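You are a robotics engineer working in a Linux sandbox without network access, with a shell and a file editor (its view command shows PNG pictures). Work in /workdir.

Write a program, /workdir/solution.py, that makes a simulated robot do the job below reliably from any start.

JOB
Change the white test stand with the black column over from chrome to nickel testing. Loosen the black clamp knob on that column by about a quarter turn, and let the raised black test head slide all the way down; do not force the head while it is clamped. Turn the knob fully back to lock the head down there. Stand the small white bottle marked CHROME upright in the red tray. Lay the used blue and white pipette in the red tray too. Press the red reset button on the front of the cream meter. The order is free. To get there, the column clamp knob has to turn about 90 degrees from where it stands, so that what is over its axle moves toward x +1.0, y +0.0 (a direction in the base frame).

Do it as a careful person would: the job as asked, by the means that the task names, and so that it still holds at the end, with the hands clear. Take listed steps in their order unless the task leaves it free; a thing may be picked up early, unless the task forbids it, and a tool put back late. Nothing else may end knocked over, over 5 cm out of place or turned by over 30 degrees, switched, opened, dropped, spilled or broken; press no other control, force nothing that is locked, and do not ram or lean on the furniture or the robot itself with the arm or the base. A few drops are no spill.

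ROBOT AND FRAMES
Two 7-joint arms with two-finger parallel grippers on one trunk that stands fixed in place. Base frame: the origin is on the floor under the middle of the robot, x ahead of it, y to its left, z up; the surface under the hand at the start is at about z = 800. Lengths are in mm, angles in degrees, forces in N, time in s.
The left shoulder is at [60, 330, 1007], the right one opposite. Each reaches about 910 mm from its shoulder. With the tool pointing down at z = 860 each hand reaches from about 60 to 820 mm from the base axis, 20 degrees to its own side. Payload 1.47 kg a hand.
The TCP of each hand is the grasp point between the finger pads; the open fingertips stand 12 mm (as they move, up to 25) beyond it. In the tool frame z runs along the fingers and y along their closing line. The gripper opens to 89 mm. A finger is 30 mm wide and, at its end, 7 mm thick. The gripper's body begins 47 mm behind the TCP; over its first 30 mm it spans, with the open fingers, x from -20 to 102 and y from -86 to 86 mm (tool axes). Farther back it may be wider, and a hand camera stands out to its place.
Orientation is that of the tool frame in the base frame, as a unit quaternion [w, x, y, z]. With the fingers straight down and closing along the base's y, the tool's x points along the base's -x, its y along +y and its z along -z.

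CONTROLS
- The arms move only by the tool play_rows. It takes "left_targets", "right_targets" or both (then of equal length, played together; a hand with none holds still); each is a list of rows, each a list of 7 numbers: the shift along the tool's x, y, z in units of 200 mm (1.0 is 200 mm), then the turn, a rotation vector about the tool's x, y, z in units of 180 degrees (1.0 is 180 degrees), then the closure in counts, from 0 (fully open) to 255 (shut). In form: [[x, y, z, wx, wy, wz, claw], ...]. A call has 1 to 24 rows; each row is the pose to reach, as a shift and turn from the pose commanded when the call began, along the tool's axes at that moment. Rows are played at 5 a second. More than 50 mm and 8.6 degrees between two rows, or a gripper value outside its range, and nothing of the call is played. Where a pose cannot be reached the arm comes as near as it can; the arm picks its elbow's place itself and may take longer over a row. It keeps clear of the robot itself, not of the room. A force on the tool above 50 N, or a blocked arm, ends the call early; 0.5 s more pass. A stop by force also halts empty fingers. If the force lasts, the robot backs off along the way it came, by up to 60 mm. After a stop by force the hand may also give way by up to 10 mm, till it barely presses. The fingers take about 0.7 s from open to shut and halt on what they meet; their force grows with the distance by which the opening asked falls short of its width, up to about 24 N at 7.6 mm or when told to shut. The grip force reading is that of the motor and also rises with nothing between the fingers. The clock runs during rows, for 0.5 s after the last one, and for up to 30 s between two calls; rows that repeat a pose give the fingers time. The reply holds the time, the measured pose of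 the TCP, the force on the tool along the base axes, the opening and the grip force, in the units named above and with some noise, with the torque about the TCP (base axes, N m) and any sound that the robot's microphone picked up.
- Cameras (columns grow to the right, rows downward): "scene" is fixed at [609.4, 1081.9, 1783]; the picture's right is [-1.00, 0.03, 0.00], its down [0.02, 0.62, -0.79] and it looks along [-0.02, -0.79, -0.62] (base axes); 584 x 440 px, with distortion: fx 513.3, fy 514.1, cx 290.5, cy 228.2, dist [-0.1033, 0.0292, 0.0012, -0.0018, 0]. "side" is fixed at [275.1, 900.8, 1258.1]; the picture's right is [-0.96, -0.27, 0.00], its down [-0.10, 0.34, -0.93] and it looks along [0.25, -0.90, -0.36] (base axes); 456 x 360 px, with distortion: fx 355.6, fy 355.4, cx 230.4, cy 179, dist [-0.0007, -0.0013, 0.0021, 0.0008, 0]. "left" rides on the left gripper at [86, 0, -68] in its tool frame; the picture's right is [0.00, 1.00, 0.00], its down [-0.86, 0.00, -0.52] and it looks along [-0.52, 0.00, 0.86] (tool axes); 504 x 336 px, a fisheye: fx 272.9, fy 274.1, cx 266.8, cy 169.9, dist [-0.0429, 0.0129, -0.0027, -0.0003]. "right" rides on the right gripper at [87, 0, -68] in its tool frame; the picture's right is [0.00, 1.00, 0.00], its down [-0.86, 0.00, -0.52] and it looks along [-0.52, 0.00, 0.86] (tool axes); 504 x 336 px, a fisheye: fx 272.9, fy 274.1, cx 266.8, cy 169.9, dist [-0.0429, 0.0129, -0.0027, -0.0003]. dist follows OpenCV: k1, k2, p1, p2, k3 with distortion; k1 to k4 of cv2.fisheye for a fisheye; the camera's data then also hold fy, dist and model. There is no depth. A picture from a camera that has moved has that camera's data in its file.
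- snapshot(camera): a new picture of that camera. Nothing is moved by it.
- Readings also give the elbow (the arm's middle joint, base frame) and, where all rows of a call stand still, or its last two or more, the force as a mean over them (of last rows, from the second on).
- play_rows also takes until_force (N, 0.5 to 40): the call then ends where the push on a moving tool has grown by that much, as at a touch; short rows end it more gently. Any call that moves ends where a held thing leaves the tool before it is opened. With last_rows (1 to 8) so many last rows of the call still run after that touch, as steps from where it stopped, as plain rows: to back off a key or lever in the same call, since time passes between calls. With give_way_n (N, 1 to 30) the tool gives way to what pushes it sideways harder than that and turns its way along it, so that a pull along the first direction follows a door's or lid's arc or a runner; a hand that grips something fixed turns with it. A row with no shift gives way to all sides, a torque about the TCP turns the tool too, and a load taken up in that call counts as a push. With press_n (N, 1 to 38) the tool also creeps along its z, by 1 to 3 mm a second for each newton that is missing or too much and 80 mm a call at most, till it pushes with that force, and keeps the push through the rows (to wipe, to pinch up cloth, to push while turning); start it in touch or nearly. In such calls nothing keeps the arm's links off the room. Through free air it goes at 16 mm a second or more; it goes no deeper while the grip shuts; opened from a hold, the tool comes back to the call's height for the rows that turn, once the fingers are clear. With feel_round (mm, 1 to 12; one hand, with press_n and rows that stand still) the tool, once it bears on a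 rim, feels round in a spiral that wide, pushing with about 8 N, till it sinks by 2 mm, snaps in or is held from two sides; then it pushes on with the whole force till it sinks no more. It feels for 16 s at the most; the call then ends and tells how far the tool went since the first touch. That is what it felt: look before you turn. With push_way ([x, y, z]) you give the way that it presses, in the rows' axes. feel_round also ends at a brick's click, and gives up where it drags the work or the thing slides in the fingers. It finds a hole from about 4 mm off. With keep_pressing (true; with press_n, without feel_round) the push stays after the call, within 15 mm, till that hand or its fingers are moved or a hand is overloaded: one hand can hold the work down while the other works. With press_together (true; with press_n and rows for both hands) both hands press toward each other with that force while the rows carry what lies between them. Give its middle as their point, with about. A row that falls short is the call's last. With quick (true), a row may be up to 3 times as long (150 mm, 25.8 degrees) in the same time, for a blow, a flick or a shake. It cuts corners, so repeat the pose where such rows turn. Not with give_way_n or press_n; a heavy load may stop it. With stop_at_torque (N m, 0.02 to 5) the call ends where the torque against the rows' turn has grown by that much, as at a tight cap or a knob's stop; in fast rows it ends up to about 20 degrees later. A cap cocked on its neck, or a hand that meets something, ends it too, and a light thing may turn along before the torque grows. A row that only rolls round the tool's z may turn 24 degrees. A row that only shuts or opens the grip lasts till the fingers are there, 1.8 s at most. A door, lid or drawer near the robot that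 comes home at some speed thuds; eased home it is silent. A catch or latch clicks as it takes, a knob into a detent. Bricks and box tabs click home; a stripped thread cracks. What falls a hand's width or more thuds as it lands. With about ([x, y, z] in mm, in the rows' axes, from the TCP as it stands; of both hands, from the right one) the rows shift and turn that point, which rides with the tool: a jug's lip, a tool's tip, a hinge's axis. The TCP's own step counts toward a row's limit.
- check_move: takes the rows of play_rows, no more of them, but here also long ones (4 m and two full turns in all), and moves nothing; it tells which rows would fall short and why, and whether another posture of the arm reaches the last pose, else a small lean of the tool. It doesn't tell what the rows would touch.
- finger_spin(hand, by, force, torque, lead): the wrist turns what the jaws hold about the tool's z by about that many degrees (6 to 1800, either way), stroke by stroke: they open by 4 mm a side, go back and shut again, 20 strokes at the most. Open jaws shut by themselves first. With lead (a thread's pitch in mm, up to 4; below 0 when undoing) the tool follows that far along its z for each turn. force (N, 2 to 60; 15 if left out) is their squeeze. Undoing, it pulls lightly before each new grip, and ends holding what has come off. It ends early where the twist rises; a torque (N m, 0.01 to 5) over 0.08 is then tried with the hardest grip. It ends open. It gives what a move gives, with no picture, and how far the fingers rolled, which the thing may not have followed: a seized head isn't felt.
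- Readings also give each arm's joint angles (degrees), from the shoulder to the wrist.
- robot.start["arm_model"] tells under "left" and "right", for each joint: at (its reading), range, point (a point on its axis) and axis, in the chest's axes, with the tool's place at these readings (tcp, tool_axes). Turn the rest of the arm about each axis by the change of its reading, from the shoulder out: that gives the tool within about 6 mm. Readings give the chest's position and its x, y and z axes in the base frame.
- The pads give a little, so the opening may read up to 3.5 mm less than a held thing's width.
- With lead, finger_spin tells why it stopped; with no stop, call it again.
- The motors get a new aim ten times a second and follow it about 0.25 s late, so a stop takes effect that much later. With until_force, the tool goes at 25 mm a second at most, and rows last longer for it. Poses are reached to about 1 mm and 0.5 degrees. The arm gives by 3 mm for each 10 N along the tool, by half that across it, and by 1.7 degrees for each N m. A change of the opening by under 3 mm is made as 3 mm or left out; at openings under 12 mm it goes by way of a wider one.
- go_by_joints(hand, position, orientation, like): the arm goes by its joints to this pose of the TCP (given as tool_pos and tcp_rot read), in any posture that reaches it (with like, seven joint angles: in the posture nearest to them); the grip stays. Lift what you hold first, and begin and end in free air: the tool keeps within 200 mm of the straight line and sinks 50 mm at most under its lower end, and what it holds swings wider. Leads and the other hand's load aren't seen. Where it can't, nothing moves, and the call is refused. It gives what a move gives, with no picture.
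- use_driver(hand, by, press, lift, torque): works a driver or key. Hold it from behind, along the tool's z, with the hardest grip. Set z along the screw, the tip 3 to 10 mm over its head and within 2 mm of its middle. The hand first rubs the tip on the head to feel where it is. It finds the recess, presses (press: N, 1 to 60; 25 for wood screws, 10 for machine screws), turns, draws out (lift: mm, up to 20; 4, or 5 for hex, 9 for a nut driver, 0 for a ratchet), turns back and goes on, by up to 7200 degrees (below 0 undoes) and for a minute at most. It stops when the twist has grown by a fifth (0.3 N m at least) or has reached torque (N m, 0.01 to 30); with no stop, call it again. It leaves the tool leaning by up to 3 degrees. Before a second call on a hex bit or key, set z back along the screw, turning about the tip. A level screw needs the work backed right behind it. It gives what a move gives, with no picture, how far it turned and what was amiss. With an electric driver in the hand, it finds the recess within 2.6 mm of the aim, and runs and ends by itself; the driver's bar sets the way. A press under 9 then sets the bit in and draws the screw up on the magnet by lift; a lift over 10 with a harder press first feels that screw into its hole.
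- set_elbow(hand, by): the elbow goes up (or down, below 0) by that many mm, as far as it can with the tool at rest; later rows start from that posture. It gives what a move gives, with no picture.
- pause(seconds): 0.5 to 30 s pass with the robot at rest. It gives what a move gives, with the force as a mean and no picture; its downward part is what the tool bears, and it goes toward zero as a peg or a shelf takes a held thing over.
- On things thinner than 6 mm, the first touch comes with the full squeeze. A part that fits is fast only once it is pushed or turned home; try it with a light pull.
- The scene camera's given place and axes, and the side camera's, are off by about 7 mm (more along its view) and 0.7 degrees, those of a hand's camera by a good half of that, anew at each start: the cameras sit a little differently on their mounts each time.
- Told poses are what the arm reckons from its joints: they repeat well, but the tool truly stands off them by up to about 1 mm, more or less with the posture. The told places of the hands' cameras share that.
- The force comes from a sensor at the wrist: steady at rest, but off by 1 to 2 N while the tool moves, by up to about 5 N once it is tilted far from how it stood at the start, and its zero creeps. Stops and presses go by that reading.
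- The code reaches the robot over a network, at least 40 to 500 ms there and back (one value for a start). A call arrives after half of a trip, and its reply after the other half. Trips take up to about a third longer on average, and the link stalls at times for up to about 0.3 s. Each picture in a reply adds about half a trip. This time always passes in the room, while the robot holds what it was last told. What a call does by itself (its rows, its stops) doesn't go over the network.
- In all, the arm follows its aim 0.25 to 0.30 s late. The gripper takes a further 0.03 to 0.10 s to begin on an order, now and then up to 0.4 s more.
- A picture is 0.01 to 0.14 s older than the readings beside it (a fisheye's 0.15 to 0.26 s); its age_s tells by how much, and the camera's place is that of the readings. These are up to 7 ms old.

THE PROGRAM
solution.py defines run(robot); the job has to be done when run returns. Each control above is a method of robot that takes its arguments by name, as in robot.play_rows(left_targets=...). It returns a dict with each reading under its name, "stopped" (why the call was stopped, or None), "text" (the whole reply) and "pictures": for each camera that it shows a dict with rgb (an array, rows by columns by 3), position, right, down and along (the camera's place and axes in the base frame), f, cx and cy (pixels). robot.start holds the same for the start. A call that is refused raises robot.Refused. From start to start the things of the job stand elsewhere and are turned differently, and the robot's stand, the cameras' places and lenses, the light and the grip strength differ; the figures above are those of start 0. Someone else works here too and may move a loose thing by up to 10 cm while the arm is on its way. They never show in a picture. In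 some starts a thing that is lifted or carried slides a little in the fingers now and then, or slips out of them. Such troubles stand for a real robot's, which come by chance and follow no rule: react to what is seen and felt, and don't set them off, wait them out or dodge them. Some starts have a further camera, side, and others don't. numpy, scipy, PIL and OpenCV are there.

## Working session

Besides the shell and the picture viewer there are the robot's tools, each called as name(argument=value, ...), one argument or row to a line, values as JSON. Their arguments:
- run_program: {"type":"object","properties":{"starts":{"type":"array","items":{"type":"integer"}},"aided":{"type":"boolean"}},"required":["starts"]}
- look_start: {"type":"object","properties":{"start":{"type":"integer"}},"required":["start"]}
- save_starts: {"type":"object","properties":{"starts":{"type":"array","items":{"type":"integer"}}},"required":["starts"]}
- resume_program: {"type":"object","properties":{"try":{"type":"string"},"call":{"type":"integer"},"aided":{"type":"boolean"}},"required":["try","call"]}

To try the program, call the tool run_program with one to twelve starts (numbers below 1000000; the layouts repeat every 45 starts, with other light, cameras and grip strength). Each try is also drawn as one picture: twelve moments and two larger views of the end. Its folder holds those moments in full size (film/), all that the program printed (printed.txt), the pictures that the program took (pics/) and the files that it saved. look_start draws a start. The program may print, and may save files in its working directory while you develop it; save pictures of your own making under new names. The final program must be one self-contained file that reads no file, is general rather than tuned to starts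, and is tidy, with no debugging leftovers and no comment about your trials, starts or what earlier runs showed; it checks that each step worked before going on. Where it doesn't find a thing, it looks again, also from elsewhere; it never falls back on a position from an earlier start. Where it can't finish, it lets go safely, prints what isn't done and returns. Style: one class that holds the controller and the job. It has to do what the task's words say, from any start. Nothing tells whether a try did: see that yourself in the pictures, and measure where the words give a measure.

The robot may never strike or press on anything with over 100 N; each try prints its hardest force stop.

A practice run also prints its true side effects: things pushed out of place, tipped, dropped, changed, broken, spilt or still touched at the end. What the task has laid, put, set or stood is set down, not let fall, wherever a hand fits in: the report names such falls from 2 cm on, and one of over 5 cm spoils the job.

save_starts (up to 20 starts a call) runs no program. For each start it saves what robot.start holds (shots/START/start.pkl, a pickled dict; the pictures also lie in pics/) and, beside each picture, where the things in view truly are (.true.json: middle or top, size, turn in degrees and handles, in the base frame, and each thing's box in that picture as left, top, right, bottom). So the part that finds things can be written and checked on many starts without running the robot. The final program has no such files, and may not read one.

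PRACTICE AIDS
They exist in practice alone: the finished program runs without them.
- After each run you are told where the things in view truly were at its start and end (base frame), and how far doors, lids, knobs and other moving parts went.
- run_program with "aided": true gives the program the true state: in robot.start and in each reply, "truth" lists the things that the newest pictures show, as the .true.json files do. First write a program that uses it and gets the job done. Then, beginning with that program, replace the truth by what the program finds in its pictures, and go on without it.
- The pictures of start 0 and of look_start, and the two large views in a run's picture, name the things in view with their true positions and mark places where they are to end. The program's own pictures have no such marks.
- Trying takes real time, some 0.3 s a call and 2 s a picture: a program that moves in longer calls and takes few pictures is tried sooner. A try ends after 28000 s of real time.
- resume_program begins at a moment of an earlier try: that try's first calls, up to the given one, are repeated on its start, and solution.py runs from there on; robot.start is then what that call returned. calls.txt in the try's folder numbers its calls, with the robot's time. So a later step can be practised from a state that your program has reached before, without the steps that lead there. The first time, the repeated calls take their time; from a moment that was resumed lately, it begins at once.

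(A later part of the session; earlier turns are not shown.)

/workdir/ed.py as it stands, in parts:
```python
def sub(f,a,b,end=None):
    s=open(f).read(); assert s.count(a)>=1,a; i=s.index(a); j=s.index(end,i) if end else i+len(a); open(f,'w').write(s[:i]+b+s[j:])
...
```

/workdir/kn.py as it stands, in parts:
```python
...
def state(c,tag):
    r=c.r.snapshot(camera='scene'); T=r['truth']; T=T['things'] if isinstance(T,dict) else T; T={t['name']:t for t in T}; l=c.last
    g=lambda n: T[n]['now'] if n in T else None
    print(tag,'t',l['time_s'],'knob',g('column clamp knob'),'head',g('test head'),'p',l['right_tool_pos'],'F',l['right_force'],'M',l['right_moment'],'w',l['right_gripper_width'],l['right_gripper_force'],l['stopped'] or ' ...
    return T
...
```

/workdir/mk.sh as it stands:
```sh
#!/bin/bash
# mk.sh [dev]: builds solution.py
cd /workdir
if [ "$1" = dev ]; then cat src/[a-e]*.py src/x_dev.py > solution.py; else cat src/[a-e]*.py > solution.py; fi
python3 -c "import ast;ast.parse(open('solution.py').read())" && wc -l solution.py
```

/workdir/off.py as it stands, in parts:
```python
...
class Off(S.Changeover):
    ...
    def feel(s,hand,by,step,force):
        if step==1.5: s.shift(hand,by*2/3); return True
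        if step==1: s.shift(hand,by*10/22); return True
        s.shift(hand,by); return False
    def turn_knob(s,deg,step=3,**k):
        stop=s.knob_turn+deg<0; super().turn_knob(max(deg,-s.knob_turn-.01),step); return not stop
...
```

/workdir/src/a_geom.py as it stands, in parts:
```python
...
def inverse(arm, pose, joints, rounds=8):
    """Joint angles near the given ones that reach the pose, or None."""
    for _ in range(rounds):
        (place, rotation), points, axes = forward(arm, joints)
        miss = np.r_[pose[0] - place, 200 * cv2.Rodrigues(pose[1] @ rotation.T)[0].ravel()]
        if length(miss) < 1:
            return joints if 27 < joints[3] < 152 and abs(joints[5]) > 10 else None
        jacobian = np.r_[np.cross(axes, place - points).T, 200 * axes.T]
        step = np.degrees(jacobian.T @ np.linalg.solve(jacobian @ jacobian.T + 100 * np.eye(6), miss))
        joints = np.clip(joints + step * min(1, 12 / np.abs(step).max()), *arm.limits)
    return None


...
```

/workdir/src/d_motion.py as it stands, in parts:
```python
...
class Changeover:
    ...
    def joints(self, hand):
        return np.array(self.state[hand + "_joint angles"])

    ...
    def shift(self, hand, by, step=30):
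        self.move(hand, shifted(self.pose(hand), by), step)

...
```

```bash
cd /workdir && cat src/e_job.py; cat src/x_dev.py
```

```text
    # ------------------------------------------------------------ finding

    def note(self, name, site):
        self.sites[name] = site
        self.obstacles[name] = [block(low, high, site[:3], site[3], rounding)
                                for low, high, rounding in THINGS[name].bulk]

    def in_tray(self, points, margin=0.0):
        tray = self.sites["tray"]
        return (np.abs((points - tray[:3]) @ turn(Z, tray[3]))[..., :2] < np.add(TRAY.inside, margin)).all()

    def survey(self, offset=(0, 0, 0)):
        """Pictures of the whole bench, from both hands."""
        views = []
        for hand, ahead, below in (("left", [(150, 10)], (150, 420)), ("right", [(-350, -25), (-50, 0)], (-60, -340))):
            self.set_out(hand)
            for pose in ([(np.array([330, y, 1180]), facing(yaw, 8)) for y, yaw in ahead]
                         + [looking_down((480, y, 1200)) for y in below]):
                self.travel(hand, shifted(pose, offset))
                views.append(self.look(hand))
        return views

    def detect(self, name, views, anywhere=True):
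        """Looks for a thing where it was last seen, or else anywhere in the views; tells whether it is there."""
        thing = THINGS[name]

        def fitted(site):
            if thing in (BOTTLE, PIPETTE):
                site = np.r_[site[:2], BENCH + TRAY.floor * self.in_tray(site[:3]), site[3]]
                others = [shape for other in {"stand", "meter", "bottle", "other bottle"} - {name}
                          for shape in self.obstacles.get(other, [])]
                if gaps(np.array([[*site[:2], BENCH + 20, 0]]), np.array(others)).min() < 12:
                    return site, 0.0
            return fit(views, thing, site)

        site, quality = fitted(self.sites[name]) if name in self.sites else (None, 0.0)
        if anywhere and quality < thing.least + 0.12:
            site, quality = max([(site, quality)] + [fitted(guess) for guess in likely_sites(views, thing, thing.guesses)],
                                key=lambda found: found[1])
        if quality < thing.least:
            return False
        self.note(name, collar_ahead(views, site) if thing is PIPETTE else site)
        return True

    def locate(self, hand, name):
        """Finds a thing anew from where the hand is, or else from higher up; tells whether it has stayed put."""
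        before = self.sites[name]
        for rise in (0, 70, 110):
            if rise:
                way = self.plan(hand, [shifted(self.pose(hand), rise * Z)], ignore=self.obstacles)
                if not way:
                    break
                self.follow(hand, way.poses)
            if self.detect(name, [self.look(hand)], anywhere=rise > 0):
                change = self.sites[name] - before
                return not rise and length(change[:2]) < 8 and abs((change[3] + 180) % 360 - 180) < 6
        raise RuntimeError(f"the {name} is not where it was")

    def take_stock(self, names, views=None):
        """Finds these things, looking again from other places for any that does not show."""
        for offset in ((0, 0, 0), (-40, 40, 20), (10, -30, -40)):
            views = views or self.survey(offset)
            missing = []
            for name in names:
                if missing and missing[0] in ("stand", "meter", "tray") or not self.detect(name, views):
                    missing.append(name)
            if not missing:
                return
            names, views = missing, None
        raise RuntimeError("not found: " + ", ".join(missing))

    def get_ready(self):
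        views = [self.look(hand) for hand in HANDS]
        for hand in HANDS:
            self.move(hand, self.swung_to(hand, np.array([270, 250 * SIDE[hand], 1180])))
        views += self.survey()
        self.mounts = calibrate(views)
        self.bench = {hand: bench_colour([mounted(view, self.mounts[hand]) for view in views if view.hand == hand])
                      for hand in HANDS}
        self.take_stock(list(THINGS), [self.prepared(view) for view in views])
        del self.obstacles["unseen things"]

    def read_labels(self):
        """Reads the bottles till one tells its metal, and makes "bottle" the one marked CHROME."""
        names = sorted(("bottle", "other bottle"), key=lambda name: length(self.sites[name][:2]))
        for first_side in (180, 115, 245, 55, 305, 0, 150, 210):
            for name in names:
                side = first_side
                for _ in range(2):
                    metal, side = self.read_from(name, side)
                    if metal:
                        if (metal == "chrome") != (name == "bottle"):
                            for name, site in zip(names, [self.sites[name] for name in names[::-1]]):
                                self.note(name, site)
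                        self.label_read = True
                        return
                    if side is None:
                        break
        raise RuntimeError("neither bottle's label could be read")

    def read_from(self, name, side):
        """Looks at a bottle from about this azimuth; gives the metal and the side that names it, as far as seen."""
        middle = self.sites[name][:3] + 36 * Z
        hand = "right" if middle[1] < 100 else "left"
        self.set_out(hand)
        self.grip(hand, OPEN)
        for aside, roll, slope in grid((0, 20, -20), (0, 30, -30), (42, 52)):
            away = turn(Z, side + aside) @ turn(Y, -slope) @ X
            way = self.route(hand, aiming(middle + 155 * away, -away, roll), heights=(1020,), enough=6)
            if way:
                back = way.poses[-2::-1] + [self.pose(hand)]
                self.follow(hand, way.poses)
                view = self.look(hand)
                self.follow(hand, back)
                if not self.detect(name, [view], anywhere=False):
                    raise RuntimeError(f"the {name} is not where it was")
                return read_label(view, self.sites[name])
        return None, None

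    # ------------------------------------------------------------ carrying

    def free_spots(self, name, sites):
        """Those of the sites that leave about the most room round the thing."""
        blocks = np.array(self.blocks(ignore=(name, "bench", "small things")))
        rooms = np.array([gaps(balls_at(THINGS[name], site), blocks).min() for site in sites])
        return [site for site, room in zip(sites, rooms) if room > max(5, min(rooms.max(), 28) - 4)]

    def tray_spots(self, name):
        """Sites for the thing in the tray; the pipette goes aslant, leaving a corner near the right arm free."""
        tray, shoulder = self.sites["tray"], self.arms["right"].points[1]
        if name == "pipette":
            sites = [np.r_[on_site((31.5 * heading(yaw) + (0, aside, TRAY.floor)), tray), tray[3] + yaw]
                     for yaw in (32, -32, 148, -148, 0, 180) for aside in (0, -30, 30)]
            return sorted(self.free_spots(name, sites),
                          key=lambda site: abs(heading(site[3]) @ (tray[:3] - shoulder)))
        sites = [np.r_[on_site(point, tray), 0] for point in grid(range(-80, 81, 10), range(-48, 49, 8), [TRAY.floor])]
        return sorted(self.free_spots(name, sites), key=lambda site: length(site[:3] - shoulder))[:3]

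    def handover_spots(self, name):
        """Sites on the bench before the meter, where both hands reach."""
        sites = [np.r_[on_site((x, y, 0), self.sites["meter"]), yaw]
                 for x, y, yaw in grid((-170, -130), range(-200, 101, 25), (90, 270, 0, 180))]
        sites = [site for site in sites if not self.in_tray(site[:3], 10)]
        return sorted(self.free_spots(name, sites), key=lambda site: abs(site[1]))[:4]

    def come_over(self, hand, name, options, load=()):
        """Brings the hand over one of the (site, hold) options that leaves it room to go down; gives that option."""
        thing, shoulder, best = THINGS[name], self.arms[hand].points[1], None
        aside = (name, "bench", "small things")
        blocks = np.array(self.blocks(aside))
        carrying = {"load": load, "ignore": (name,), "heights": (940, 1000, 1080)} if len(load) else {}

        def twist(option):
            """How far the wrist would be from the middle of its turning range, in rough steps."""
            place, rotation = tool_at(*option)
            return abs((azimuth(rotation[:, 0]) - azimuth(place - shoulder) + 180) % 360 - 180) // thing.twist_step

        for site, hold in sorted(options, key=twist):
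            pose = tool_at(site, hold)
            above = at_height(pose[0], site[2] + thing.above), pose[1]
            room = min(gaps(hand_balls(stop, thing.opening), blocks).min() for stop in (pose, above))
            if room < (best[0] + 2 if best else 3) or not self.in_reach(hand, pose):
                continue
            way = self.route(hand, above, opening=thing.opening, **carrying)
            down = way and self.plan(hand, [pose], way, thing.opening, ignore=aside, enough=3)
            if down and (not best or down.room > best[0]):
                best = down.room, way, site, hold
            if best and best[0] > 14:
                break
        if best:
            self.follow(hand, best[1].poses)
        return best and best[2:]

    def pick(self, hand, name, holds):
        """Grips and lifts the thing; gives the hold, or None where there is no room for any of them."""
        thing = THINGS[name]
        self.set_out(hand)
        self.grip(hand, thing.opening)
        for _ in range(4):
            choice = self.come_over(hand, name, [(self.sites[name], hold) for hold in holds])
            if not choice:
                return None
            if self.locate(hand, name):
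                break
        else:
            raise RuntimeError(f"the {name} does not stay put")
        above = self.pose(hand)[0][2]
        place, rotation = tool_at(self.sites[name], choice[1])
        self.move(hand, (at_height(place, above - 15), rotation))
        if self.feel(hand, place - self.pose(hand)[0], 5, 6):
            raise RuntimeError(f"the fingers met something beside the {name}")
        self.grip(hand, 0)
        if not self.holds(hand, thing.width):
            raise RuntimeError(f"the fingers missed the {name}")
        self.shift(hand, (above - place[2]) * Z, step=12)
        return choice[1]

    def put(self, hand, name, hold, spots):
        """Sets the held thing down by touch on one of the spots, and finds it there."""
        thing = THINGS[name]
        load = np.c_[(thing.balls[:, :3] - hold[0]) @ hold[1], thing.balls[:, 3]]
        for _ in range(4):
            choice = self.come_over(hand, name, [(spot + (0, 0, 0, yaw), hold) for spot in spots(name)
                                                 for yaw in thing.free_yaws], load)
            if not choice:
                raise RuntimeError(f"the {hand} hand has no way to carry the {name}")
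            site = choice[0]
            if not self.in_tray(site[:3]) or self.locate(hand, "tray"):
                break
        else:
            raise RuntimeError("the tray does not stay put")
        above = self.pose(hand)
        if self.feel(hand, tool_at(site, hold)[0] + 20 * Z - above[0], 5, 5):
            raise RuntimeError(f"the {name} met something on its way down")
        if not self.feel(hand, -30 * Z, 1.5, 4) or not self.holds(hand, thing.width):
            raise RuntimeError(f"the {name} did not touch down")
        self.grip(hand, thing.opening)
        self.note(name, site)
        self.move(hand, above, step=15)
        self.locate(hand, name)

    def is_away(self, name):
        return self.in_tray(balls_at(THINGS[name], self.sites[name])[:, :3])

    def carry(self, name, spots):
        """Carries a thing to one of the spots; tells whether a hand could."""
        ends = spots(name)
        for holds in THINGS[name].holds:
            for hand in HANDS:
                if all(any(self.in_reach(hand, shifted(tool_at(site, hold), 100 * Z)) for site in sites for hold in holds)
                       for sites in ([self.sites[name]], ends)):
                    hold = self.pick(hand, name, holds)
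                    if hold:
                        self.put(hand, name, hold, spots)
                        return True
        return False

    def put_away(self, name):
        """Carries a thing into the tray, by way of the bench where no hand reaches both."""
        if not self.is_away(name) and not self.carry(name, self.tray_spots):
            if self.carry(name, self.handover_spots):
                self.carry(name, self.tray_spots)
        if not self.is_away(name):
            raise RuntimeError(f"the {name} is not in the tray")

    def put_pipette_away(self):
        self.put_away("pipette")

    def put_bottle_away(self):
        if not self.label_read:
            self.read_labels()
        self.put_away("bottle")

    # ------------------------------------------------------------ the meter

    def press_reset(self):
        meter = self.sites["meter"]
        button, inward = np.r_[on_site(BUTTON.on_meter, meter), meter[3]], heading(meter[3])

        def poised(back, up, rotation):
            """The pose that has the shut fingers' leading corner before the button."""
            return button[:3] - back * inward + up * Z - rotation @ (-14, 0, 21.5), rotation

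        for hand, yaw in [(hand, yaw) for yaw in (0, 20, -20, 35, -35) for hand in HANDS[::-1]]:
            rotation = facing(meter[3] + yaw, 32)
            self.set_out(hand)
            self.grip(hand, OPEN)
            way = self.route(hand, poised(60, 50, rotation))
            if way and self.plan(hand, [poised(20, 0, rotation)], way, 0, ignore=("small things",), enough=4):
                break
        else:
            raise RuntimeError("no hand can come at the reset button")
        self.follow(hand, way.poses)
        views = [self.look(hand)]
        self.move(hand, poised(45, 20, rotation))
        button, quality = fit(views + [self.look(hand)], BUTTON, button)
        if quality < BUTTON.least:
            raise RuntimeError("the reset button is not to be seen")
        self.grip(hand, 0)
        self.move(hand, poised(7, 1, rotation), step=8)
        idle = self.force(hand)
        for _ in range(20):
            self.play(hand, [shifted(self.pose(hand), 0.9 * inward)])
            clicked = "click" in self.state["text"]
            if clicked or (idle - self.force(hand)) @ inward > 5:
                break
        self.move(hand, poised(40, 0, rotation), step=15)
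        self.move(hand, poised(60, 70, rotation))
        self.grip(hand, OPEN)
        if not clicked:
            raise RuntimeError("the reset button did not click")

    # ------------------------------------------------------------ the stand

    def knob_pose(self, slope, back=0.0):
        """The right hand's pose at the knob, with the fingers sloping down across its axle."""
        rotation = turn(Z, self.knob[3]) @ turn(Y, slope) @ turn(Z, -10) @ np.column_stack([Y, Z, X])
        return self.knob[:3] - rotation @ (KNOB_IN_HAND + back * Z), rotation

    def find_knob(self, stops):
        views = []
        for slope, back in stops:
            self.move("right", self.knob_pose(slope, back), step=20)
            views.append(self.look("right"))
        self.knob, quality = fit(views, HEAD, self.knob)
        if quality < HEAD.least:
            raise RuntimeError("the test head is not where it should be")

    def grip_knob(self, slope):
        self.grip("right", 40)
        self.move("right", self.knob_pose(slope), step=8, swing=5)
        self.grip("right", 0)
        if not self.holds("right", 23):
            raise RuntimeError("the fingers missed the knob")

    def turn_knob(self, degrees, step=3.0, **options):
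        """Turns the gripped knob; tells whether it went all the way."""
        (place, rotation), axle = self.pose("right"), heading(self.knob[3] + 90)
        arm = rotation @ KNOB_IN_HAND
        turns = [turn(axle, a) for a in np.linspace(0, degrees, 1 + int(np.ceil(abs(degrees) / step)))[1:]]
        whole = self.play("right", [(place + arm - t @ arm, t @ rotation) for t in turns], **options)
        self.knob_turn += turn_of(self.pose("right")[1] @ rotation.T) @ axle
        return whole

    def lower_head(self):
        """Loosens the knob by a quarter turn and eases the head down on it."""
        self.grip("right", 40)
        self.move("right", self.knob_pose(0, 50))
        while self.knob_turn < 87:
            self.grip_knob(0)
            if not self.turn_knob(min(45, 90 - self.knob_turn)):
                raise RuntimeError("the knob does not turn")
        top = self.pose("right")[0][2]
        if self.feel("right", -10 * Z, 0.7, 5) or self.feel("right", -70 * Z, 4, 8):
            raise RuntimeError("the test head does not slide")
        touched = self.feel("right", -22 * Z, 1, 6)
        drop = top - self.pose("right")[0][2]
        self.knob = self.knob - (0, 0, STAND.head_travel, 0)
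        self.head_down = True
        if not touched or abs(drop - STAND.head_travel) > 8:
            raise RuntimeError("the test head did not come to its lower stop")
        self.shift("right", 1.0 * Z)

    def lock_head(self):
        """Turns the knob back, stroke by stroke, to its stop."""
        for stroke in range(4):
            if stroke or not self.holds("right", 23):
                self.grip_knob(45)
            if not self.turn_knob(-33, step=1.5, stop_at_torque=0.25) and self.knob_turn < 12:
                self.turn_knob(-2)
                return
        raise RuntimeError("the knob did not come to its stop")

    def change_head(self):
        if self.knob is None:
            self.knob = self.sites["stand"] + (0, 0, STAND.knob_height, 0)
        self.set_out("right")
        self.grip("right", OPEN)
        clear = shifted(self.knob_pose(35, 150), (1067 - self.knob[2]) * Z)
        self.go_by_joints("right", clear, LEVEL_POSTURE)
        try:
            if not self.head_down:
                self.find_knob([(35, 150), (40, 60), (0, 60)])
                self.lower_head()
            else:
                self.find_knob([(40, 150), (40, 60)])
            self.lock_head()
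            self.grip("right", 40)
            self.move("right", self.knob_pose(40, 60), step=10)
            self.grip("right", OPEN)
            self.find_knob([(40, 60), (40, 150)])
        finally:
            if self.closure["right"] == 255:
                self.grip("right", 40)
                self.shift("right", -60 * self.pose("right")[1][:, 2], step=10)
            self.move("right", clear)
            self.go_by_joints("right", hub("right"), USUAL_POSTURE)
        if abs(self.knob[2] - BENCH - STAND.knob_height + STAND.head_travel) > 6:
            raise RuntimeError("the test head is not down")

    # ------------------------------------------------------------ the job

    def let_go(self, hand):
        """Sets down whatever the hand holds, and takes the hand up and away."""
        if self.closure[hand] == 255 and self.opening(hand) > 10:
            for _ in range(5):
                if self.feel(hand, -50 * Z, 2.5, 4):
                    break
        if self.closure[hand] == 255:
            self.grip(hand, self.opening(hand) + 28)
        self.park(hand)
        self.grip(hand, OPEN)

    def work(self):
        steps = {"lay the pipette in the tray": self.put_pipette_away,
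                 "stand the chrome bottle in the tray": self.put_bottle_away,
                 "press the reset button": self.press_reset,
                 "lower the test head and lock it": self.change_head}
        troubles = (RuntimeError, self.robot.Refused)
        try:
            self.get_ready()
            for _ in range(4):
                for step, action in list(steps.items()):
                    try:
                        action()
                        del steps[step]
                    except troubles as trouble:
                        print(f"Could not {step} yet: {trouble}")
                        for hand in HANDS:
                            self.let_go(hand)
                        self.take_stock(["tray", "pipette", "other bottle", "bottle"])
            for hand in HANDS:
                self.let_go(hand)
        except troubles as trouble:
            print(f"Giving up: {trouble}")
        print("Not done: " + "; ".join(steps) if steps else "The changeover is done.")


def run(robot):
    Changeover(robot).work()


import pickle, sys, time, traceback
np.set_printoptions(precision=1, suppress=True, linewidth=200)
LOG, EVENTS = [], []
def event(c, *a):
    EVENTS.append('%6.1f %5.1f ' % (c.state.get('time_s', 0), time.process_time()) + ' '.join(str(np.round(x, 2) if isinstance(x, (float, np.ndarray)) else x) for x in a))
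_fit, _read = fit, read_label
def fit(views, thing, site, reach=None):
    r = _fit(views, thing, site, reach)
    EVENTS.append('        fit %s n%d %s q%.2f' % ([k for k, v in globals().items() if v is thing][0], len(views), r[0], r[1])); return r
def read_label(view, site):
    r = _read(view, site); EVENTS.append('        label %s' % (r,)); return r
class Dev(Changeover):
    def look(self, hand):
        v = Changeover.look(self, hand)
        d = {k: x for k, x in vars(v).items() if k != 'tones'}; d['rgb'] = v.rgb.astype(np.uint8)
        d['tag'] = '/'.join(f.name for f in traceback.extract_stack()[:-1] if hasattr(Changeover, f.name)); d['sites'] = dict(self.sites)
        LOG.append(d); event(self, 'look', len(LOG) - 1, hand, d['tag'], v.tool[0]); return v
    def play(self, hand, poses, rest=2, **o):
        r = Changeover.play(self, hand, poses, rest, **o)
        event(self, '  play', sys._getframe(1).f_code.co_name, hand[0], len(poses), self.pose(hand)[0], 'F', self.force(hand), 'w', self.opening(hand), 'k%.0f' % self.knob_turn if self.knob_turn else '', (self.state['stopped'] or '')[:110], [x for x in self.state.get('text', '').split('\n') if 'heard' in x] or '')
        return r
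def run(robot):
    c = Dev(robot)
    try: c.work()
    finally:
        pickle.dump(dict(views=LOG, mounts=c.mounts, bench=c.bench), open('log.pkl', 'wb')); open('events.txt', 'w').write('\n'.join(EVENTS) + '\n')
```

```bash
cd /workdir && cat ed.py off.py lg.py; cat runs/*start46/events.txt | tail -150 | cut -c1-200 | head -170
```

```text
def sub(f,a,b,end=None):
    s=open(f).read(); assert s.count(a)>=1,a; i=s.index(a); j=s.index(end,i) if end else i+len(a); open(f,'w').write(s[:i]+b+s[j:])
G,C,V,L,M,J=('src/'+n+'.py' for n in ('a_geom','b_calib','c_vision','c_xlabel','d_motion','e_job'))
"""offline planning check with true places"""
import sys,time,glob,types
from fake import Fake,np,env
S=types.ModuleType('S')
exec(compile(''.join(open(f).read() for f in sorted(glob.glob('src/[a-e]*.py'))).replace('joints if 27 <','joints if rounds > 8 or 27 <'),'solution.py','exec'),S.__dict__)
_inv=S.inverse
np.set_printoptions(precision=0,suppress=True,linewidth=200)
from types import SimpleNamespace as NS
def sites(n):
    T=env.truth(n); d=env.shift(n); g=lambda k:T[k]
    p=g('pipette'); t=g('reject tray'); c=g('chrome electrolyte bottle')
    return {'stand':np.r_[d+[851,-173,800],0],'meter':np.r_[d+[628.2,-7.3,800],-1.7],'tray':np.r_[t['top'][:2],800,t['yaw']],
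      'pipette':np.r_[S.at_height(p['centre'],800)+46.5*S.heading(p['yaw']),p['yaw']],'bottle':np.r_[c['centre'][:2],800,0],'other bottle':np.r_[d+[552,-280,800],0]},{'bottle':c['yaw']-63,'other bottle':-123-63}
class Off(S.Changeover):
    def look(s,hand): s.looks+=1; return NS(hand=hand,tool=s.pose(hand),place=s.pose(hand)[0]+s.pose(hand)[1]@S.CAMERA_PLACE)
    def get_ready(s):
        for h in S.HANDS: s.move(h,s.swung_to(h,np.array([270,250*S.SIDE[h],1180])))
        s.survey()
        for k,v in s.true.items(): s.note(k,v)
        del s.obstacles['unseen things']
    def detect(s,*a,**k): return True
    def holds(s,h,w): return s.closure[h]==255
    def feel(s,hand,by,step,force):
        if step==1.5: s.shift(hand,by*2/3); return True
        if step==1: s.shift(hand,by*10/22); return True
        s.shift(hand,by); return False
    def turn_knob(s,deg,step=3,**k):
        stop=s.knob_turn+deg<0; super().turn_knob(max(deg,-s.knob_turn-.01),step); return not stop
    def opening(s,h): return 89*(1-s.closure[h]/255)
    def pick(s,hand,name,holds):
        h=super().pick(hand,name,holds); s.out.append(f'{name[0]}:{hand[0]}{[x is holds for x in S.THINGS[name].holds].index(True)}'+('' if h else 'x')); return h
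    def go_by_joints(s,hand,pose,like):
        if like is S.USUAL_POSTURE and S.length(s.pose(hand)[0]-pose[0])<5: s.swing=max(getattr(s,'swing',0),np.abs(s.joints(hand)-like).max())
        q0=s.joints(hand); super().go_by_joints(hand,pose,like); q1=s.joints(hand); B=np.array(s.blocks(('unseen things',)))
        s.gap=min([getattr(s,'gap',999)]+[S.gaps(S.arm_balls(s.arms[hand],q0+f*(q1-q0),89)[:-1],B).min() for f in np.linspace(0,1,12)])
    def press_reset(s):
        super().press_reset(); s.out.append('btn:'+s.robot.trace[-1][0][0])
def go(n,seed=None):
    f=Fake(S,n); f.st['stopped']=None; f.st['text']='click'; f.start=f.st; c=Off(f); c.true,words=sites(n); c.looks=0; c.out=[]
    if seed is not None:
        rng=np.random.default_rng(seed*100+n); name=('tray','pipette','bottle')[seed%3]
        for k,v in c.true.items(): c.note(k,v)
        d=env.shift(n)
        for _ in range(200):
            s=c.true[name]+np.r_[rng.uniform(50,100)*S.heading(rng.uniform(0,360)),rng.uniform(-25,25)]
            th=S.THINGS[name]; B=S.balls_at(th,s) if name!='tray' else np.c_[S.on_site(S.grid(range(-130,131,20),range(-95,96,19),[20]),s),np.full(14*11,5)]
            if S.gaps(B,np.array(c.blocks((name,'bench','small things','unseen things')))).min()>10 and s[0]-d[0]>(400 if name=='tray' else 375): break
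        c.true[name]=s; c.out.append(f'moved {name} {s[:2]}')
        for k in c.true: del c.obstacles[k]
        c.sites={}
    def read_label(view,site):
        name=min(words,key=lambda k:S.length(c.true[k][:2]-site[:2])); e=abs((S.azimuth(view.place-site[:3])-words[name]+180)%360-180); c.out.append('L')
        return (('chrome' if name=='bottle' else 'nickel') if e<25 else None),(words[name] if e<75 else None)
    S.read_label=read_label; S.fit=lambda v,t,s,r=None:(s,1)
    msgs=[]; S.print=lambda m:msgs.append(m); t=time.process_time(); c.work()
    return f'{n} {" ".join(c.out)} rows {f.rows} swing {c.swing:.0f} gap {c.gap:.0f} looks {c.looks} {time.process_time()-t:.0f}s '+' | '.join(m for m in msgs if 'is done' not in m)[:400]
if __name__=='__main__':
    from multiprocessing import Pool
    seed=None if len(sys.argv)<2 or sys.argv[1]=='-' else int(sys.argv[1]); N=[int(a) for a in sys.argv[2:]] or range(45)
    with Pool(2) as p:
        for r in p.starmap(go,[(n,seed) for n in N]): print(r)
from dv import *
def log(run):
    D=pickle.load(open(glob.glob(f'runs/*{run}/log.pkl')[-1] if '_' in str(run) else sorted(glob.glob(f'runs/*_start{run}/log.pkl'))[-1],'rb')); V=[]
    for d in D['views']:
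        v=SimpleNamespace(**d); v.rgb=v.rgb.astype(np.float32); v=mounted(v,D['mounts'][v.hand]); v.tones=tones(v,D['bench'][v.hand]); V.append(v)
    return V
if __name__=='__main__':
    ims=[]
    for a in sys.argv[1:]:
        r,ks=a.split(':'); V=log(r)
        for k in ks.split(','):
            i=int(k.rstrip('wrbtd')); v=V[i]; t={x[0]:x for x in v.tones}.get(k[-1])
            im=tone_im(v,t) if t else bgr(v); cv2.putText(im,f'{r}:{i} '+v.tag.split('/',2)[-1][-40:],(3,14),0,.45,(0,255,255),1); ims.append(im)
    cv2.imwrite('v/a.png',tile(ims,3))
  33.6   0.8 look 4 left work/get_ready/survey [ 440.6  420.1 1096.1]
  38.1   0.8   play follow l 15 [ 360.3  199.8 1150.6] F [-0.5  0.2  0.2] w 88.8   
  41.7   0.9   play follow l 12 [ 169.9  400.1 1148.6] F [-0.2  0.2  0. ] w 88.8   
  45.3   0.9   play follow r 12 [ 359.2 -199.  1149.4] F [ 0.4 -0.1  0. ] w 88.8   
  48.7   0.9   play follow r 11 [ 329.4 -350.1 1179.6] F [ 0.5  0.1 -0.3] w 88.8   
  48.7   0.9 look 5 right work/get_ready/survey [ 329.4 -350.1 1179.6]
  52.8   0.9   play follow r 13 [ 329.2  -49.7 1179.6] F [0.4 0.  0. ] w 88.8   
  52.8   1.0 look 6 right work/get_ready/survey [ 329.2  -49.7 1179.6]
  58.3   1.0   play follow r 22 [ 428.   -57.9 1107.4] F [0.9 0.7 0.2] w 88.8   
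  60.3   1.0   play follow r 4 [ 441.5  -59.9 1096.7] F [ 0.6  0.9 -0.1] w 88.8   
  60.3   1.0 look 7 right work/get_ready/survey [ 441.5  -59.9 1096.7]
  64.2   1.0   play follow r 12 [ 441.2 -340.4 1096.4] F [ 0.6  0.9 -0.4] w 88.8   
  64.2   1.1 look 8 right work/get_ready/survey [ 441.2 -340.4 1096.4]
        fit STAND n9 [851.1 -77.3 800.   -1.3] q0.50
        fit STAND n9 [851.1 -77.3 800.   -1.3] q0.50
        fit METER n9 [628.7  93.2 800.   -1.7] q0.44
        fit METER n9 [630.  139.5 800.   -1.1] q0.34
        fit METER n9 [630.6  71.  800.   -0.4] q0.33
        fit TRAY n9 [465.3 289.3 800.   90.2] q0.69
        fit TRAY n9 [498.3 253.5 800.    0.1] q0.30
        fit PIPETTE n9 [517.3 -76.7 800.    0.8] q0.72
        fit PIPETTE n9 [457.4 -78.6 800.    4. ] q0.22
        fit PIPETTE n9 [479.6 -45.1 800.  106.7] q0.17
        fit BOTTLE n9 [ 689.5 -372.3  800.     0. ] q0.85
        fit BOTTLE n9 [ 552.4 -180.1  800.     0. ] q0.73
        fit BOTTLE n9 [336.1 274.9 800.    0. ] q0.07
        fit BOTTLE n9 [336.9 229.  800.    0. ] q0.10
        fit BOTTLE n9 [ 689.5 -372.3  800.     0. ] q0.85
        fit BOTTLE n9 [348.6 356.7 800.    0. ] q0.09
        fit BOTTLE n9 [335.9 304.9 800.    0. ] q0.10
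        fit BOTTLE n9 [237.4  91.8 800.    0. ] q0.12
        fit BOTTLE n9 [ 552.4 -180.1  800.     0. ] q0.73
        fit BOTTLE n9 [336.1 274.9 800.    0. ] q0.07
        fit BOTTLE n9 [336.9 229.  800.    0. ] q0.10
        fit BOTTLE n9 [348.6 356.7 800.    0. ] q0.09
        fit BOTTLE n9 [335.9 304.9 800.    0. ] q0.10
        fit BOTTLE n9 [237.4  91.8 800.    0. ] q0.12
  79.1  11.7   play follow r 15 [ 359.6 -200.3 1149.5] F [ 0.5 -0.3  0. ] w 88.8   
  83.9  11.7   play follow r 12 [ 170.5 -399.9 1149.9] F [ 0.5 -0.2 -0.1] w 88.8   
  87.5  11.7   play follow l 12 [ 359.4  199.2 1150.3] F [-0.3  0.2  0.1] w 88.8   
  89.3  11.7   play grip l 1 [ 359.3  199.3 1150.3] F [-0.2 -0.1  0.2] w 33.6   
  93.8  11.8   play follow l 17 [518.  -75.7 914.4] F [-0.4  0.   0. ] w 33.6   
  93.8  11.8 look 9 left work/put_pipette_away/put_away/carry/pick/locate [518.  -75.7 914.4]
        fit PIPETTE n1 [511.5 -75.9 800.    0.4] q0.70
  95.6  11.8   play follow l 1 [511.8 -75.9 900. ] F [-0.4  0.5  0.4] w 33.6   
  99.5  11.8   play feel l 15 [511.5 -76.1 826.9] F [-0.1  0.4  0.1] w 33.6   
 101.1  11.8   play grip l 1 [511.5 -76.1 827.2] F [-0.2  0.4  0.2] w 20.8   
 103.8  11.8   play follow l 8 [511.6 -76.1 914.5] F [-0.4  0.2 -1. ] w 20.8   
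 108.8  11.9   play follow l 19 [448.8 316.3 917.9] F [-0.5  0.1 -0.5] w 20.8   
 108.8  11.9 look 10 left work/put_pipette_away/put_away/carry/put/locate [448.8 316.3 917.9]
        fit TRAY n1 [463.2 291.5 800.   90.1] q0.65
 113.0  11.9   play feel l 14 [448.6 315.7 851.7] F [-0.4  0.2 -0.6] w 20.8   
 116.8  11.9   play feel l 20 [449.2 315.5 831.3] F [-0.5  0.4  0.1] w 20.8  stopped in row 15 (left hand): the force on the tool changed by as much as was asked; the commanded pose now l 
 118.3  11.9   play grip l 1 [449.3 315.5 831.3] F [-0.3  0.2  0. ] w 33.6   
 120.7  11.9   play follow l 6 [448.7 316.9 917.8] F [-0.4  0.3  0. ] w 33.6   
 120.7  12.0 look 11 left work/put_pipette_away/put_away/carry/put/locate [448.7 316.9 917.8]
        fit PIPETTE n1 [445.8 321.2 804.  122.2] q0.67
 126.2  12.0   play follow l 22 [ 390.3  240.8 1098.1] F [-0.2  0.4 -0.1] w 33.6   
 129.6  12.0   play follow l 11 [ 359.5  200.  1150.4] F [-0.2  0.1 -0.2] w 33.6   
 134.7  12.1   play follow l 12 [ 170.8  400.7 1149.5] F [-0.3  0.  -0.2] w 33.6   
 138.3  12.1   play follow r 12 [ 359.8 -200.1 1149.9] F [ 0.5 -0.6 -0.4] w 88.8   
 143.3  12.1   play follow r 19 [ 539.3 -181.3  898.3] F [ 0.6  0.1 -0.2] w 88.8   
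 143.3  12.1 look 12 right work/put_bottle_away/read_labels/read_from [ 539.3 -181.3  898.3]
 148.6  12.1   play follow r 19 [ 360.3 -199.8 1150.6] F [ 0.5 -0.5 -0.3] w 88.8   
        fit BOTTLE n1 [ 552.3 -180.6  800.     0. ] q0.57
        label ('nickel', np.float64(174.61053157509002))
 150.2  12.2   play grip r 1 [ 360.3 -199.8 1150.5] F [ 0.5 -0.4 -0.2] w 70.1   
 155.0  12.3   play follow r 18 [ 689.7 -373.5  940. ] F [ 0.6 -0.7 -0.3] w 70.1   
 155.0  12.3 look 13 right work/put_bottle_away/put_away/carry/pick/locate [ 689.7 -373.5  940. ]
        fit BOTTLE n1 [ 688.3 -372.9  800.     0. ] q0.70
 156.7  12.3   play follow r 1 [ 688.4 -373.4  924.9] F [ 0.4 -0.4 -0.3] w 70.1   
 160.5  12.3   play feel r 14 [ 688.1 -372.5  854.8] F [ 0.6 -0.3 -0.3] w 70.1   
 162.2  12.3   play grip r 1 [ 688.1 -372.4  855. ] F [ 0.7 -0.3 -0.3] w 44.5   
 165.0  12.3   play follow r 8 [ 687.9 -372.7  939.7] F [ 0.6 -0.6 -1.3] w 44.5   
 170.8  12.8   play follow r 22 [400.6 -50.7 940.7] F [ 0.5 -0.5 -1.1] w 44.5   
 174.4  12.8   play follow r 12 [430.7 211.4 942.6] F [ 0.5 -0.4 -1.4] w 44.5   
 174.4  12.8 look 14 right work/put_bottle_away/put_away/carry/put/locate [430.7 211.4 942.6]
        fit TRAY n1 [465.1 287.4 800.   91.3] q0.50
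 178.3  12.8   play feel r 13 [431.8 211.2 878.5] F [ 0.7 -0.4 -1.3] w 44.5   
 182.4  12.9   play feel r 20 [432.  211.6 858.9] F [ 0.9 -0.6  0. ] w 44.5  stopped in row 17 (right hand): the force on the tool changed by as much as was asked; the commanded pose now  
 184.0  12.9   play grip r 1 [432.  211.7 858.9] F [ 0.8 -0.8 -0.1] w 69.6   
 186.3  12.9   play follow r 6 [430.6 210.7 942.8] F [ 0.7 -0.7 -0.3] w 69.6   
 186.3  12.9 look 15 right work/put_bottle_away/put_away/carry/put/locate [430.6 210.7 942.8]
        fit BOTTLE n1 [431.8 211.7 804.   80. ] q0.93
 191.5  12.9   play follow r 18 [ 359.3 -199.3 1150.3] F [ 0.8 -0.5 -0.4] w 69.6   
 193.0  12.9   play grip r 1 [ 359.4 -199.2 1150.3] F [ 0.6 -0.7 -0.3] w 88.8   
 197.6  13.0   play follow r 17 [540.5  94.7 921.1] F [ 1.2  0.3 -0.3] w 88.8   
 197.6  13.0 look 16 right work/press_reset [540.5  94.7 921.1]
 199.5  13.0   play follow r 2 [553.7  95.3 891. ] F [ 1.   0.3 -0.3] w 88.8   
 199.5  13.0 look 17 right work/press_reset [553.7  95.3 891. ]
        fit BUTTON n2 [621.7  92.6 860.   -1.7] q0.68
 201.8  13.1   play grip r 1 [553.6  95.3 891.1] F [ 1.1  0.5 -0.5] w 0.0   
 204.2  13.1   play follow r 6 [591.2  94.  872. ] F [ 1.2  0.3 -0.4] w 0.0   
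 205.6  13.1   play press_reset r 1 [592.2  94.1 872.1] F [ 1.   0.3 -0.2] w 0.0   
 206.9  13.1   play press_reset r 1 [593.5  93.5 871.9] F [ 0.8  0.4 -0.5] w 0.0   
 208.3  13.1   play press_reset r 1 [594.3  93.8 871.9] F [ 1.   0.3 -0.2] w 0.0   
 209.7  13.1   play press_reset r 1 [594.3  93.8 871.9] F [ 1.1  0.3 -0.2] w 0.0   
 211.0  13.1   play press_reset r 1 [595.9  93.2 872.1] F [ 0.8  0.4 -0.4] w 0.0   
 212.4  13.1   play press_reset r 1 [596.3  93.6 872. ] F [-0.3 -0.1 -0.2] w 0.0   
 213.7  13.1   play press_reset r 1 [597.3  93.7 872.1] F [-0.7 -0.4 -0.2] w 0.0   
 215.1  13.1   play press_reset r 1 [597.8  93.6 872.1] F [-1.   1.1 -0.3] w 0.0   ['heard: click']
 216.9  13.1   play follow r 3 [559.5  93.2 870.8] F [ 1.3 -0.1 -0.6] w 0.0   
 218.7  13.1   play follow r 3 [538.2  96.1 940.6] F [ 1.2  0.2 -0.3] w 0.0   
 220.7  13.1   play grip r 1 [538.2  96.2 940.2] F [ 1.1  0.2 -0.5] w 88.3   
 225.0  13.1   play follow r 16 [ 360.1 -198.5 1151.9] F [ 0.8 -0.6 -0.3] w 88.3   
 230.5  13.1   play follow r 4 [ 723.1  -38.9 1097.3] F [ 1.1  0.9 -0.5] w 88.3   
 230.5  13.2 look 18 right work/change_head/find_knob [ 723.1  -38.9 1097.3]
 233.0  13.2   play follow r 5 [ 798.9  -57.2 1050.3] F [ 0.9  0.7 -0.7] w 88.3   
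 233.0  13.2 look 19 right work/change_head/find_knob [ 798.9  -57.2 1050.3]
 235.7  13.2   play follow r 6 [ 783.2  -56.3 1007.1] F [ 0.9  1.  -1.2] w 88.3   
 235.7  13.2 look 20 right work/change_head/find_knob [ 783.2  -56.3 1007.1]
        fit HEAD n3 [ 851.1  -73.4 1006.8   -0.2] q0.83
 238.2  13.6   play grip r 1 [ 783.3  -56.3 1007.3] F [ 0.8  1.  -1. ] w 40.0   
 239.6  13.6   play follow r 1 [ 792.3  -55.5 1006.8] F [ 0.6  1.  -1.1] w 40.0   
 242.1  13.6   play follow r 7 [ 841.1  -64.9 1007. ] F [ 0.9  0.9 -0.9] w 40.0   
 243.9  13.6   play grip r 1 [ 841.1  -64.8 1007.3] F [ 0.9  1.3 -0.4] w 23.2   
 248.0  13.6   play turn_knob r 15 [ 844.2  -64.9 1014.6] F [2.3 0.3 2. ] w 23.2   
 249.6  13.6   play grip r 1 [ 844.1  -64.9 1013.4] F [ 1.   0.5 -0.4] w 40.3 k45  
 252.8  13.6   play follow r 10 [ 842.   -63.9 1006.9] F [ 0.7  1.  -1.1] w 40.3 k45  
 254.3  13.6   play grip r 1 [ 842.1  -63.8 1007.3] F [ 0.8  1.4 -0.6] w 22.4 k45  
 258.5  13.6   play turn_knob r 15 [ 844.8  -64.1 1012. ] F [-0.9  0.9 -5.2] w 22.4 k45  
 262.4  13.7   play feel r 15 [ 844.7  -63.8 1003.2] F [-0.5  0.4 -4.4] w 22.4 k90  
 267.0  13.7   play feel r 18 [844.6 -63.7 933.7] F [-0.2  0.8 -4.2] w 22.4 k90  
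 271.6  13.7   play feel r 22 [844.7 -63.6 919.9] F [ 1.7  0.9 -0.7] w 22.4 k90 stopped in row 20 (right hand): the force on the tool changed by as much as was asked; the commanded pose now  
 273.0  13.7   play follow r 1 [845.  -63.8 920.8] F [ 0.9  0.8 -1.6] w 22.4 k90  
 278.6  13.7   play turn_knob r 22 [842.1 -63.2 916.5] F [ 0.6  0.7 -1.4] w 22.4 k90  
 280.1  13.7   play grip r 1 [842.2 -63.3 916.5] F [ 0.8  0.9 -1.2] w 40.0 k58  
 282.7  13.7   play follow r 7 [844.1 -64.5 922.7] F [ 1.1  0.5 -0.8] w 40.0 k58  
 284.2  13.7   play grip r 1 [843.7 -64.5 922.4] F [-0.6  0.2 -0.8] w 22.7 k58  
 289.8  13.7   play turn_knob r 22 [840.6 -64.3 917. ] F [-2.  -0.3 -1.3] w 22.7 k58  
 291.6  13.7   play grip r 1 [841.5 -64.8 918.4] F [ 0.8  0.8 -1.1] w 40.0 k25  
 294.1  13.7   play follow r 7 [844.2 -64.3 923.4] F [ 1.1  0.5 -1. ] w 40.0 k25  
 295.9  13.7   play grip r 1 [843.7 -64.5 922.8] F [-0.8  0.1 -0.9] w 22.7 k25  
 302.2  13.7   play turn_knob r 22 [840.1 -64.  917. ] F [-1.8  0.7 -1.3] w 22.7 k25  
 303.8  13.7   play grip r 1 [841.3 -64.5 919.2] F [ 1.1  1.  -1.3] w 40.0 k-8  
 306.4  13.8   play follow r 7 [845.  -64.2 923.6] F [ 1.   0.5 -1.2] w 40.0 k-8  
 308.1  13.8   play grip r 1 [844.3 -64.2 922.4] F [-1.4  0.  -1.3] w 22.4 k-8  
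 315.1  13.8   play turn_knob r 22 [841.  -64.  917.4] F [-0.9  0.9 -1.3] w 22.7 k-8 stopped in row 23 (right hand): the torque grew by the amount asked; the commanded pose is now the measured on 
 316.5  13.8   play turn_knob r 1 [840.8 -64.  917.1] F [ 1.2  1.7 -1.5] w 22.7 k-39  
 318.0  13.8   play grip r 1 [840.8 -63.9 916.9] F [ 0.7  0.8 -1.5] w 40.0 k-41  
 320.6  13.8   play follow r 7 [798.3 -53.4 961. ] F [ 1.1  0.7 -1.3] w 40.0 k-41  
 322.3  13.8   play grip r 1 [798.5 -53.7 961. ] F [ 1.   0.7 -1.3] w 88.8 k-41  
 323.7  13.8   play follow r 1 [798.5 -53.7 961. ] F [ 0.9  0.6 -1.1] w 88.8 k-41  
 323.7  13.8 look 21 right work/change_head/find_knob [798.5 -53.7 961. ]
 326.2  13.8   play follow r 5 [ 730.8  -38.2 1017.9] F [ 0.9  0.5 -1. ] w 88.8 k-41  
 326.2  13.8 look 22 right work/change_head/find_knob [ 730.8  -38.2 1017.9]
        fit HEAD n2 [851.3 -72.5 914.2   0.1] q0.78
 328.9  14.1   play follow r 5 [ 722.4  -38.9 1157.9] F [ 0.9  0.6 -1.3] w 88.8 k-41  
 332.7  14.1   play grip l 1 [ 170.6  400.5 1149.6] F [-0.6  1.2 -0.8] w 88.8 k-41  
 336.3  14.1   play follow r 12 [ 170.1 -399.9 1149.6] F [ 0.7 -0.9 -0.6] w 88.8 k-41  
```

```bash
cd /workdir && export OMP_NUM_THREADS=1 OPENBLAS_NUM_THREADS=1 && python3 - <<'E'
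from ed import *
sub(G,"return joints if 27 < joints[3] < 152 and abs(joints[5]) > 10 else None","return joints if 27 < joints[3] and abs(joints[5]) > 10 else None")
sub(J,"""            if not self.turn_knob(-33, step=1.5, stop_at_torque=0.25) and self.knob_turn < 12:
                self.turn_knob(-2)
                return
""","""            stopped = not self.turn_knob(-35, step=1.6, stop_at_torque=0.15)
            if self.knob_turn < (10 if stopped else -10):
                self.turn_knob(-2)
                return
""")
sub(J,"touched = self.feel(\"right\", -22 * Z, 1, 6)","touched = self.feel(\"right\", -22 * Z, 1, 4.5)")
sub(J,"self.shift(\"right\", 1.0 * Z)","self.shift(\"right\", 1.5 * Z)")
sub('src/x_dev.py',"'k%.0f' % self.knob_turn if self.knob_turn else ''","'k%.0f M%.2f' % (self.knob_turn, self.state[hand + '_moment'][1]) if self.knob_turn else ''")
E
./mk.sh dev; time python3 off.py - | cut -c1-150
```

```text
1232 solution.py
0 p:l0 L L L b:r0 btn:r rows 968 swing 13 gap 19 looks 23 2s 
1 p:l0 L b:r0 btn:r rows 899 swing 29 gap 19 looks 21 1s 
2 p:l0 L b:r0 btn:r rows 864 swing 35 gap 17 looks 21 2s 
3 p:l0 L L b:r0 btn:r rows 950 swing 25 gap 19 looks 22 2s 
4 p:l0 L b:r3 btn:r rows 896 swing 138 gap 18 looks 21 2s 
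5 p:l0 L L b:l0 btn:r rows 931 swing 19 gap 18 looks 22 2s 
6 p:l0 L b:r2 btn:r rows 886 swing 138 gap 18 looks 21 2s 
7 p:l0 L L b:r2 btn:r rows 971 swing 138 gap 19 looks 22 2s 
8 p:l0 L b:r3 btn:r rows 886 swing 14 gap 16 looks 21 2s 
9 p:l0 L L b:r0 btn:r rows 927 swing 25 gap 16 looks 22 2s 
10 p:l0 L L b:l0 btn:r rows 960 swing 24 gap 16 looks 22 2s 
11 p:l0 L b:r0 btn:r rows 871 swing 18 gap 16 looks 21 2s 
12 p:l0 L L b:r0 btn:r rows 894 swing 28 gap 16 looks 22 2s 
13 p:l0 L L b:r0 btn:r rows 954 swing 21 gap 18 looks 22 2s 
14 p:l0 L b:r0 btn:r rows 864 swing 13 gap 16 looks 21 2s 
15 p:l0 L L b:r0 btn:r rows 890 swing 17 gap 18 looks 22 2s 
16 p:l0 L L b:r0 btn:r rows 929 swing 21 gap 19 looks 22 2s 
17 p:l0 L L b:r0 btn:r rows 895 swing 17 gap 17 looks 22 1s 
18 p:l0 L b:r1 btn:r rows 883 swing 13 gap 17 looks 21 1s 
19 p:l0 L b:r0 btn:r rows 863 swing 20 gap 18 looks 21 1s 
20 p:l0 L b:l0 btn:r rows 956 swing 27 gap 18 looks 21 2s 
21 p:l0 L L b:l0 btn:r rows 951 swing 17 gap 16 looks 22 1s 
22 p:l0 L L b:l0 btn:r rows 1021 swing 21 gap 16 looks 22 1s 
23 p:l0 L b:r1 btn:r rows 869 swing 19 gap 19 looks 21 1s 
24 p:l0 L L b:l1 btn:r rows 994 swing 38 gap 18 looks 22 1s 
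25 p:l0 L b:r0 btn:r rows 933 swing 15 gap 18 looks 21 2s 
26 p:l0 L b:r0 btn:r rows 858 swing 17 gap 20 looks 21 2s 
27 p:l0 L b:r0 btn:r rows 872 swing 21 gap 18 looks 21 1s 
28 p:l0 L L b:r0 btn:r rows 997 swing 50 gap 19 looks 22 2s 
29 p:l0 L b:r0 btn:r rows 866 swing 22 gap 18 looks 21 1s 
30 p:l0 L L b:l1 btn:r rows 977 swing 29 gap 18 looks 22 2s 
31 p:l0 L b:r0 btn:r rows 912 swing 20 gap 18 looks 21 2s 
32 p:l0 L b:r0 btn:r rows 869 swing 15 gap 20 looks 21 2s 
33 p:l0 L b:r1 btn:r rows 893 swing 30 gap 18 looks 21 1s 
34 p:l0 L b:r0 btn:r rows 865 swing 23 gap 16 looks 21 1s 
35 p:l0 L b:r0x b:r1x b:r2 btn:r rows 920 swing 16 gap 16 looks 21 2s 
36 p:l0 L b:r0 btn:r rows 860 swing 17 gap 17 looks 21 1s 
37 p:l0 L b:l1 btn:r rows 923 swing 27 gap 19 looks 21 2s 
38 p:l0 L L b:l0 btn:r rows 944 swing 24 gap 18 looks 22 2s 
39 p:l0 L b:r0 btn:r rows 865 swing 20 gap 18 looks 21 2s 
40 p:l0 L b:l0 btn:r rows 887 swing 17 gap 18 looks 21 1s 
41 p:l0 L b:r1 btn:r rows 887 swing 23 gap 19 looks 21 1s 
42 p:l0 L L b:l1 btn:r rows 979 swing 37 gap 16 looks 22 2s 
43 p:l0 L b:r1 btn:r rows 873 swing 20 gap 18 looks 21 2s 
44 p:l0 L L L b:l0 btn:r rows 1055 swing 19 gap 19 looks 23 2s 
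real	0m39.012s
user	1m15.383s
sys	0m0.129s
```

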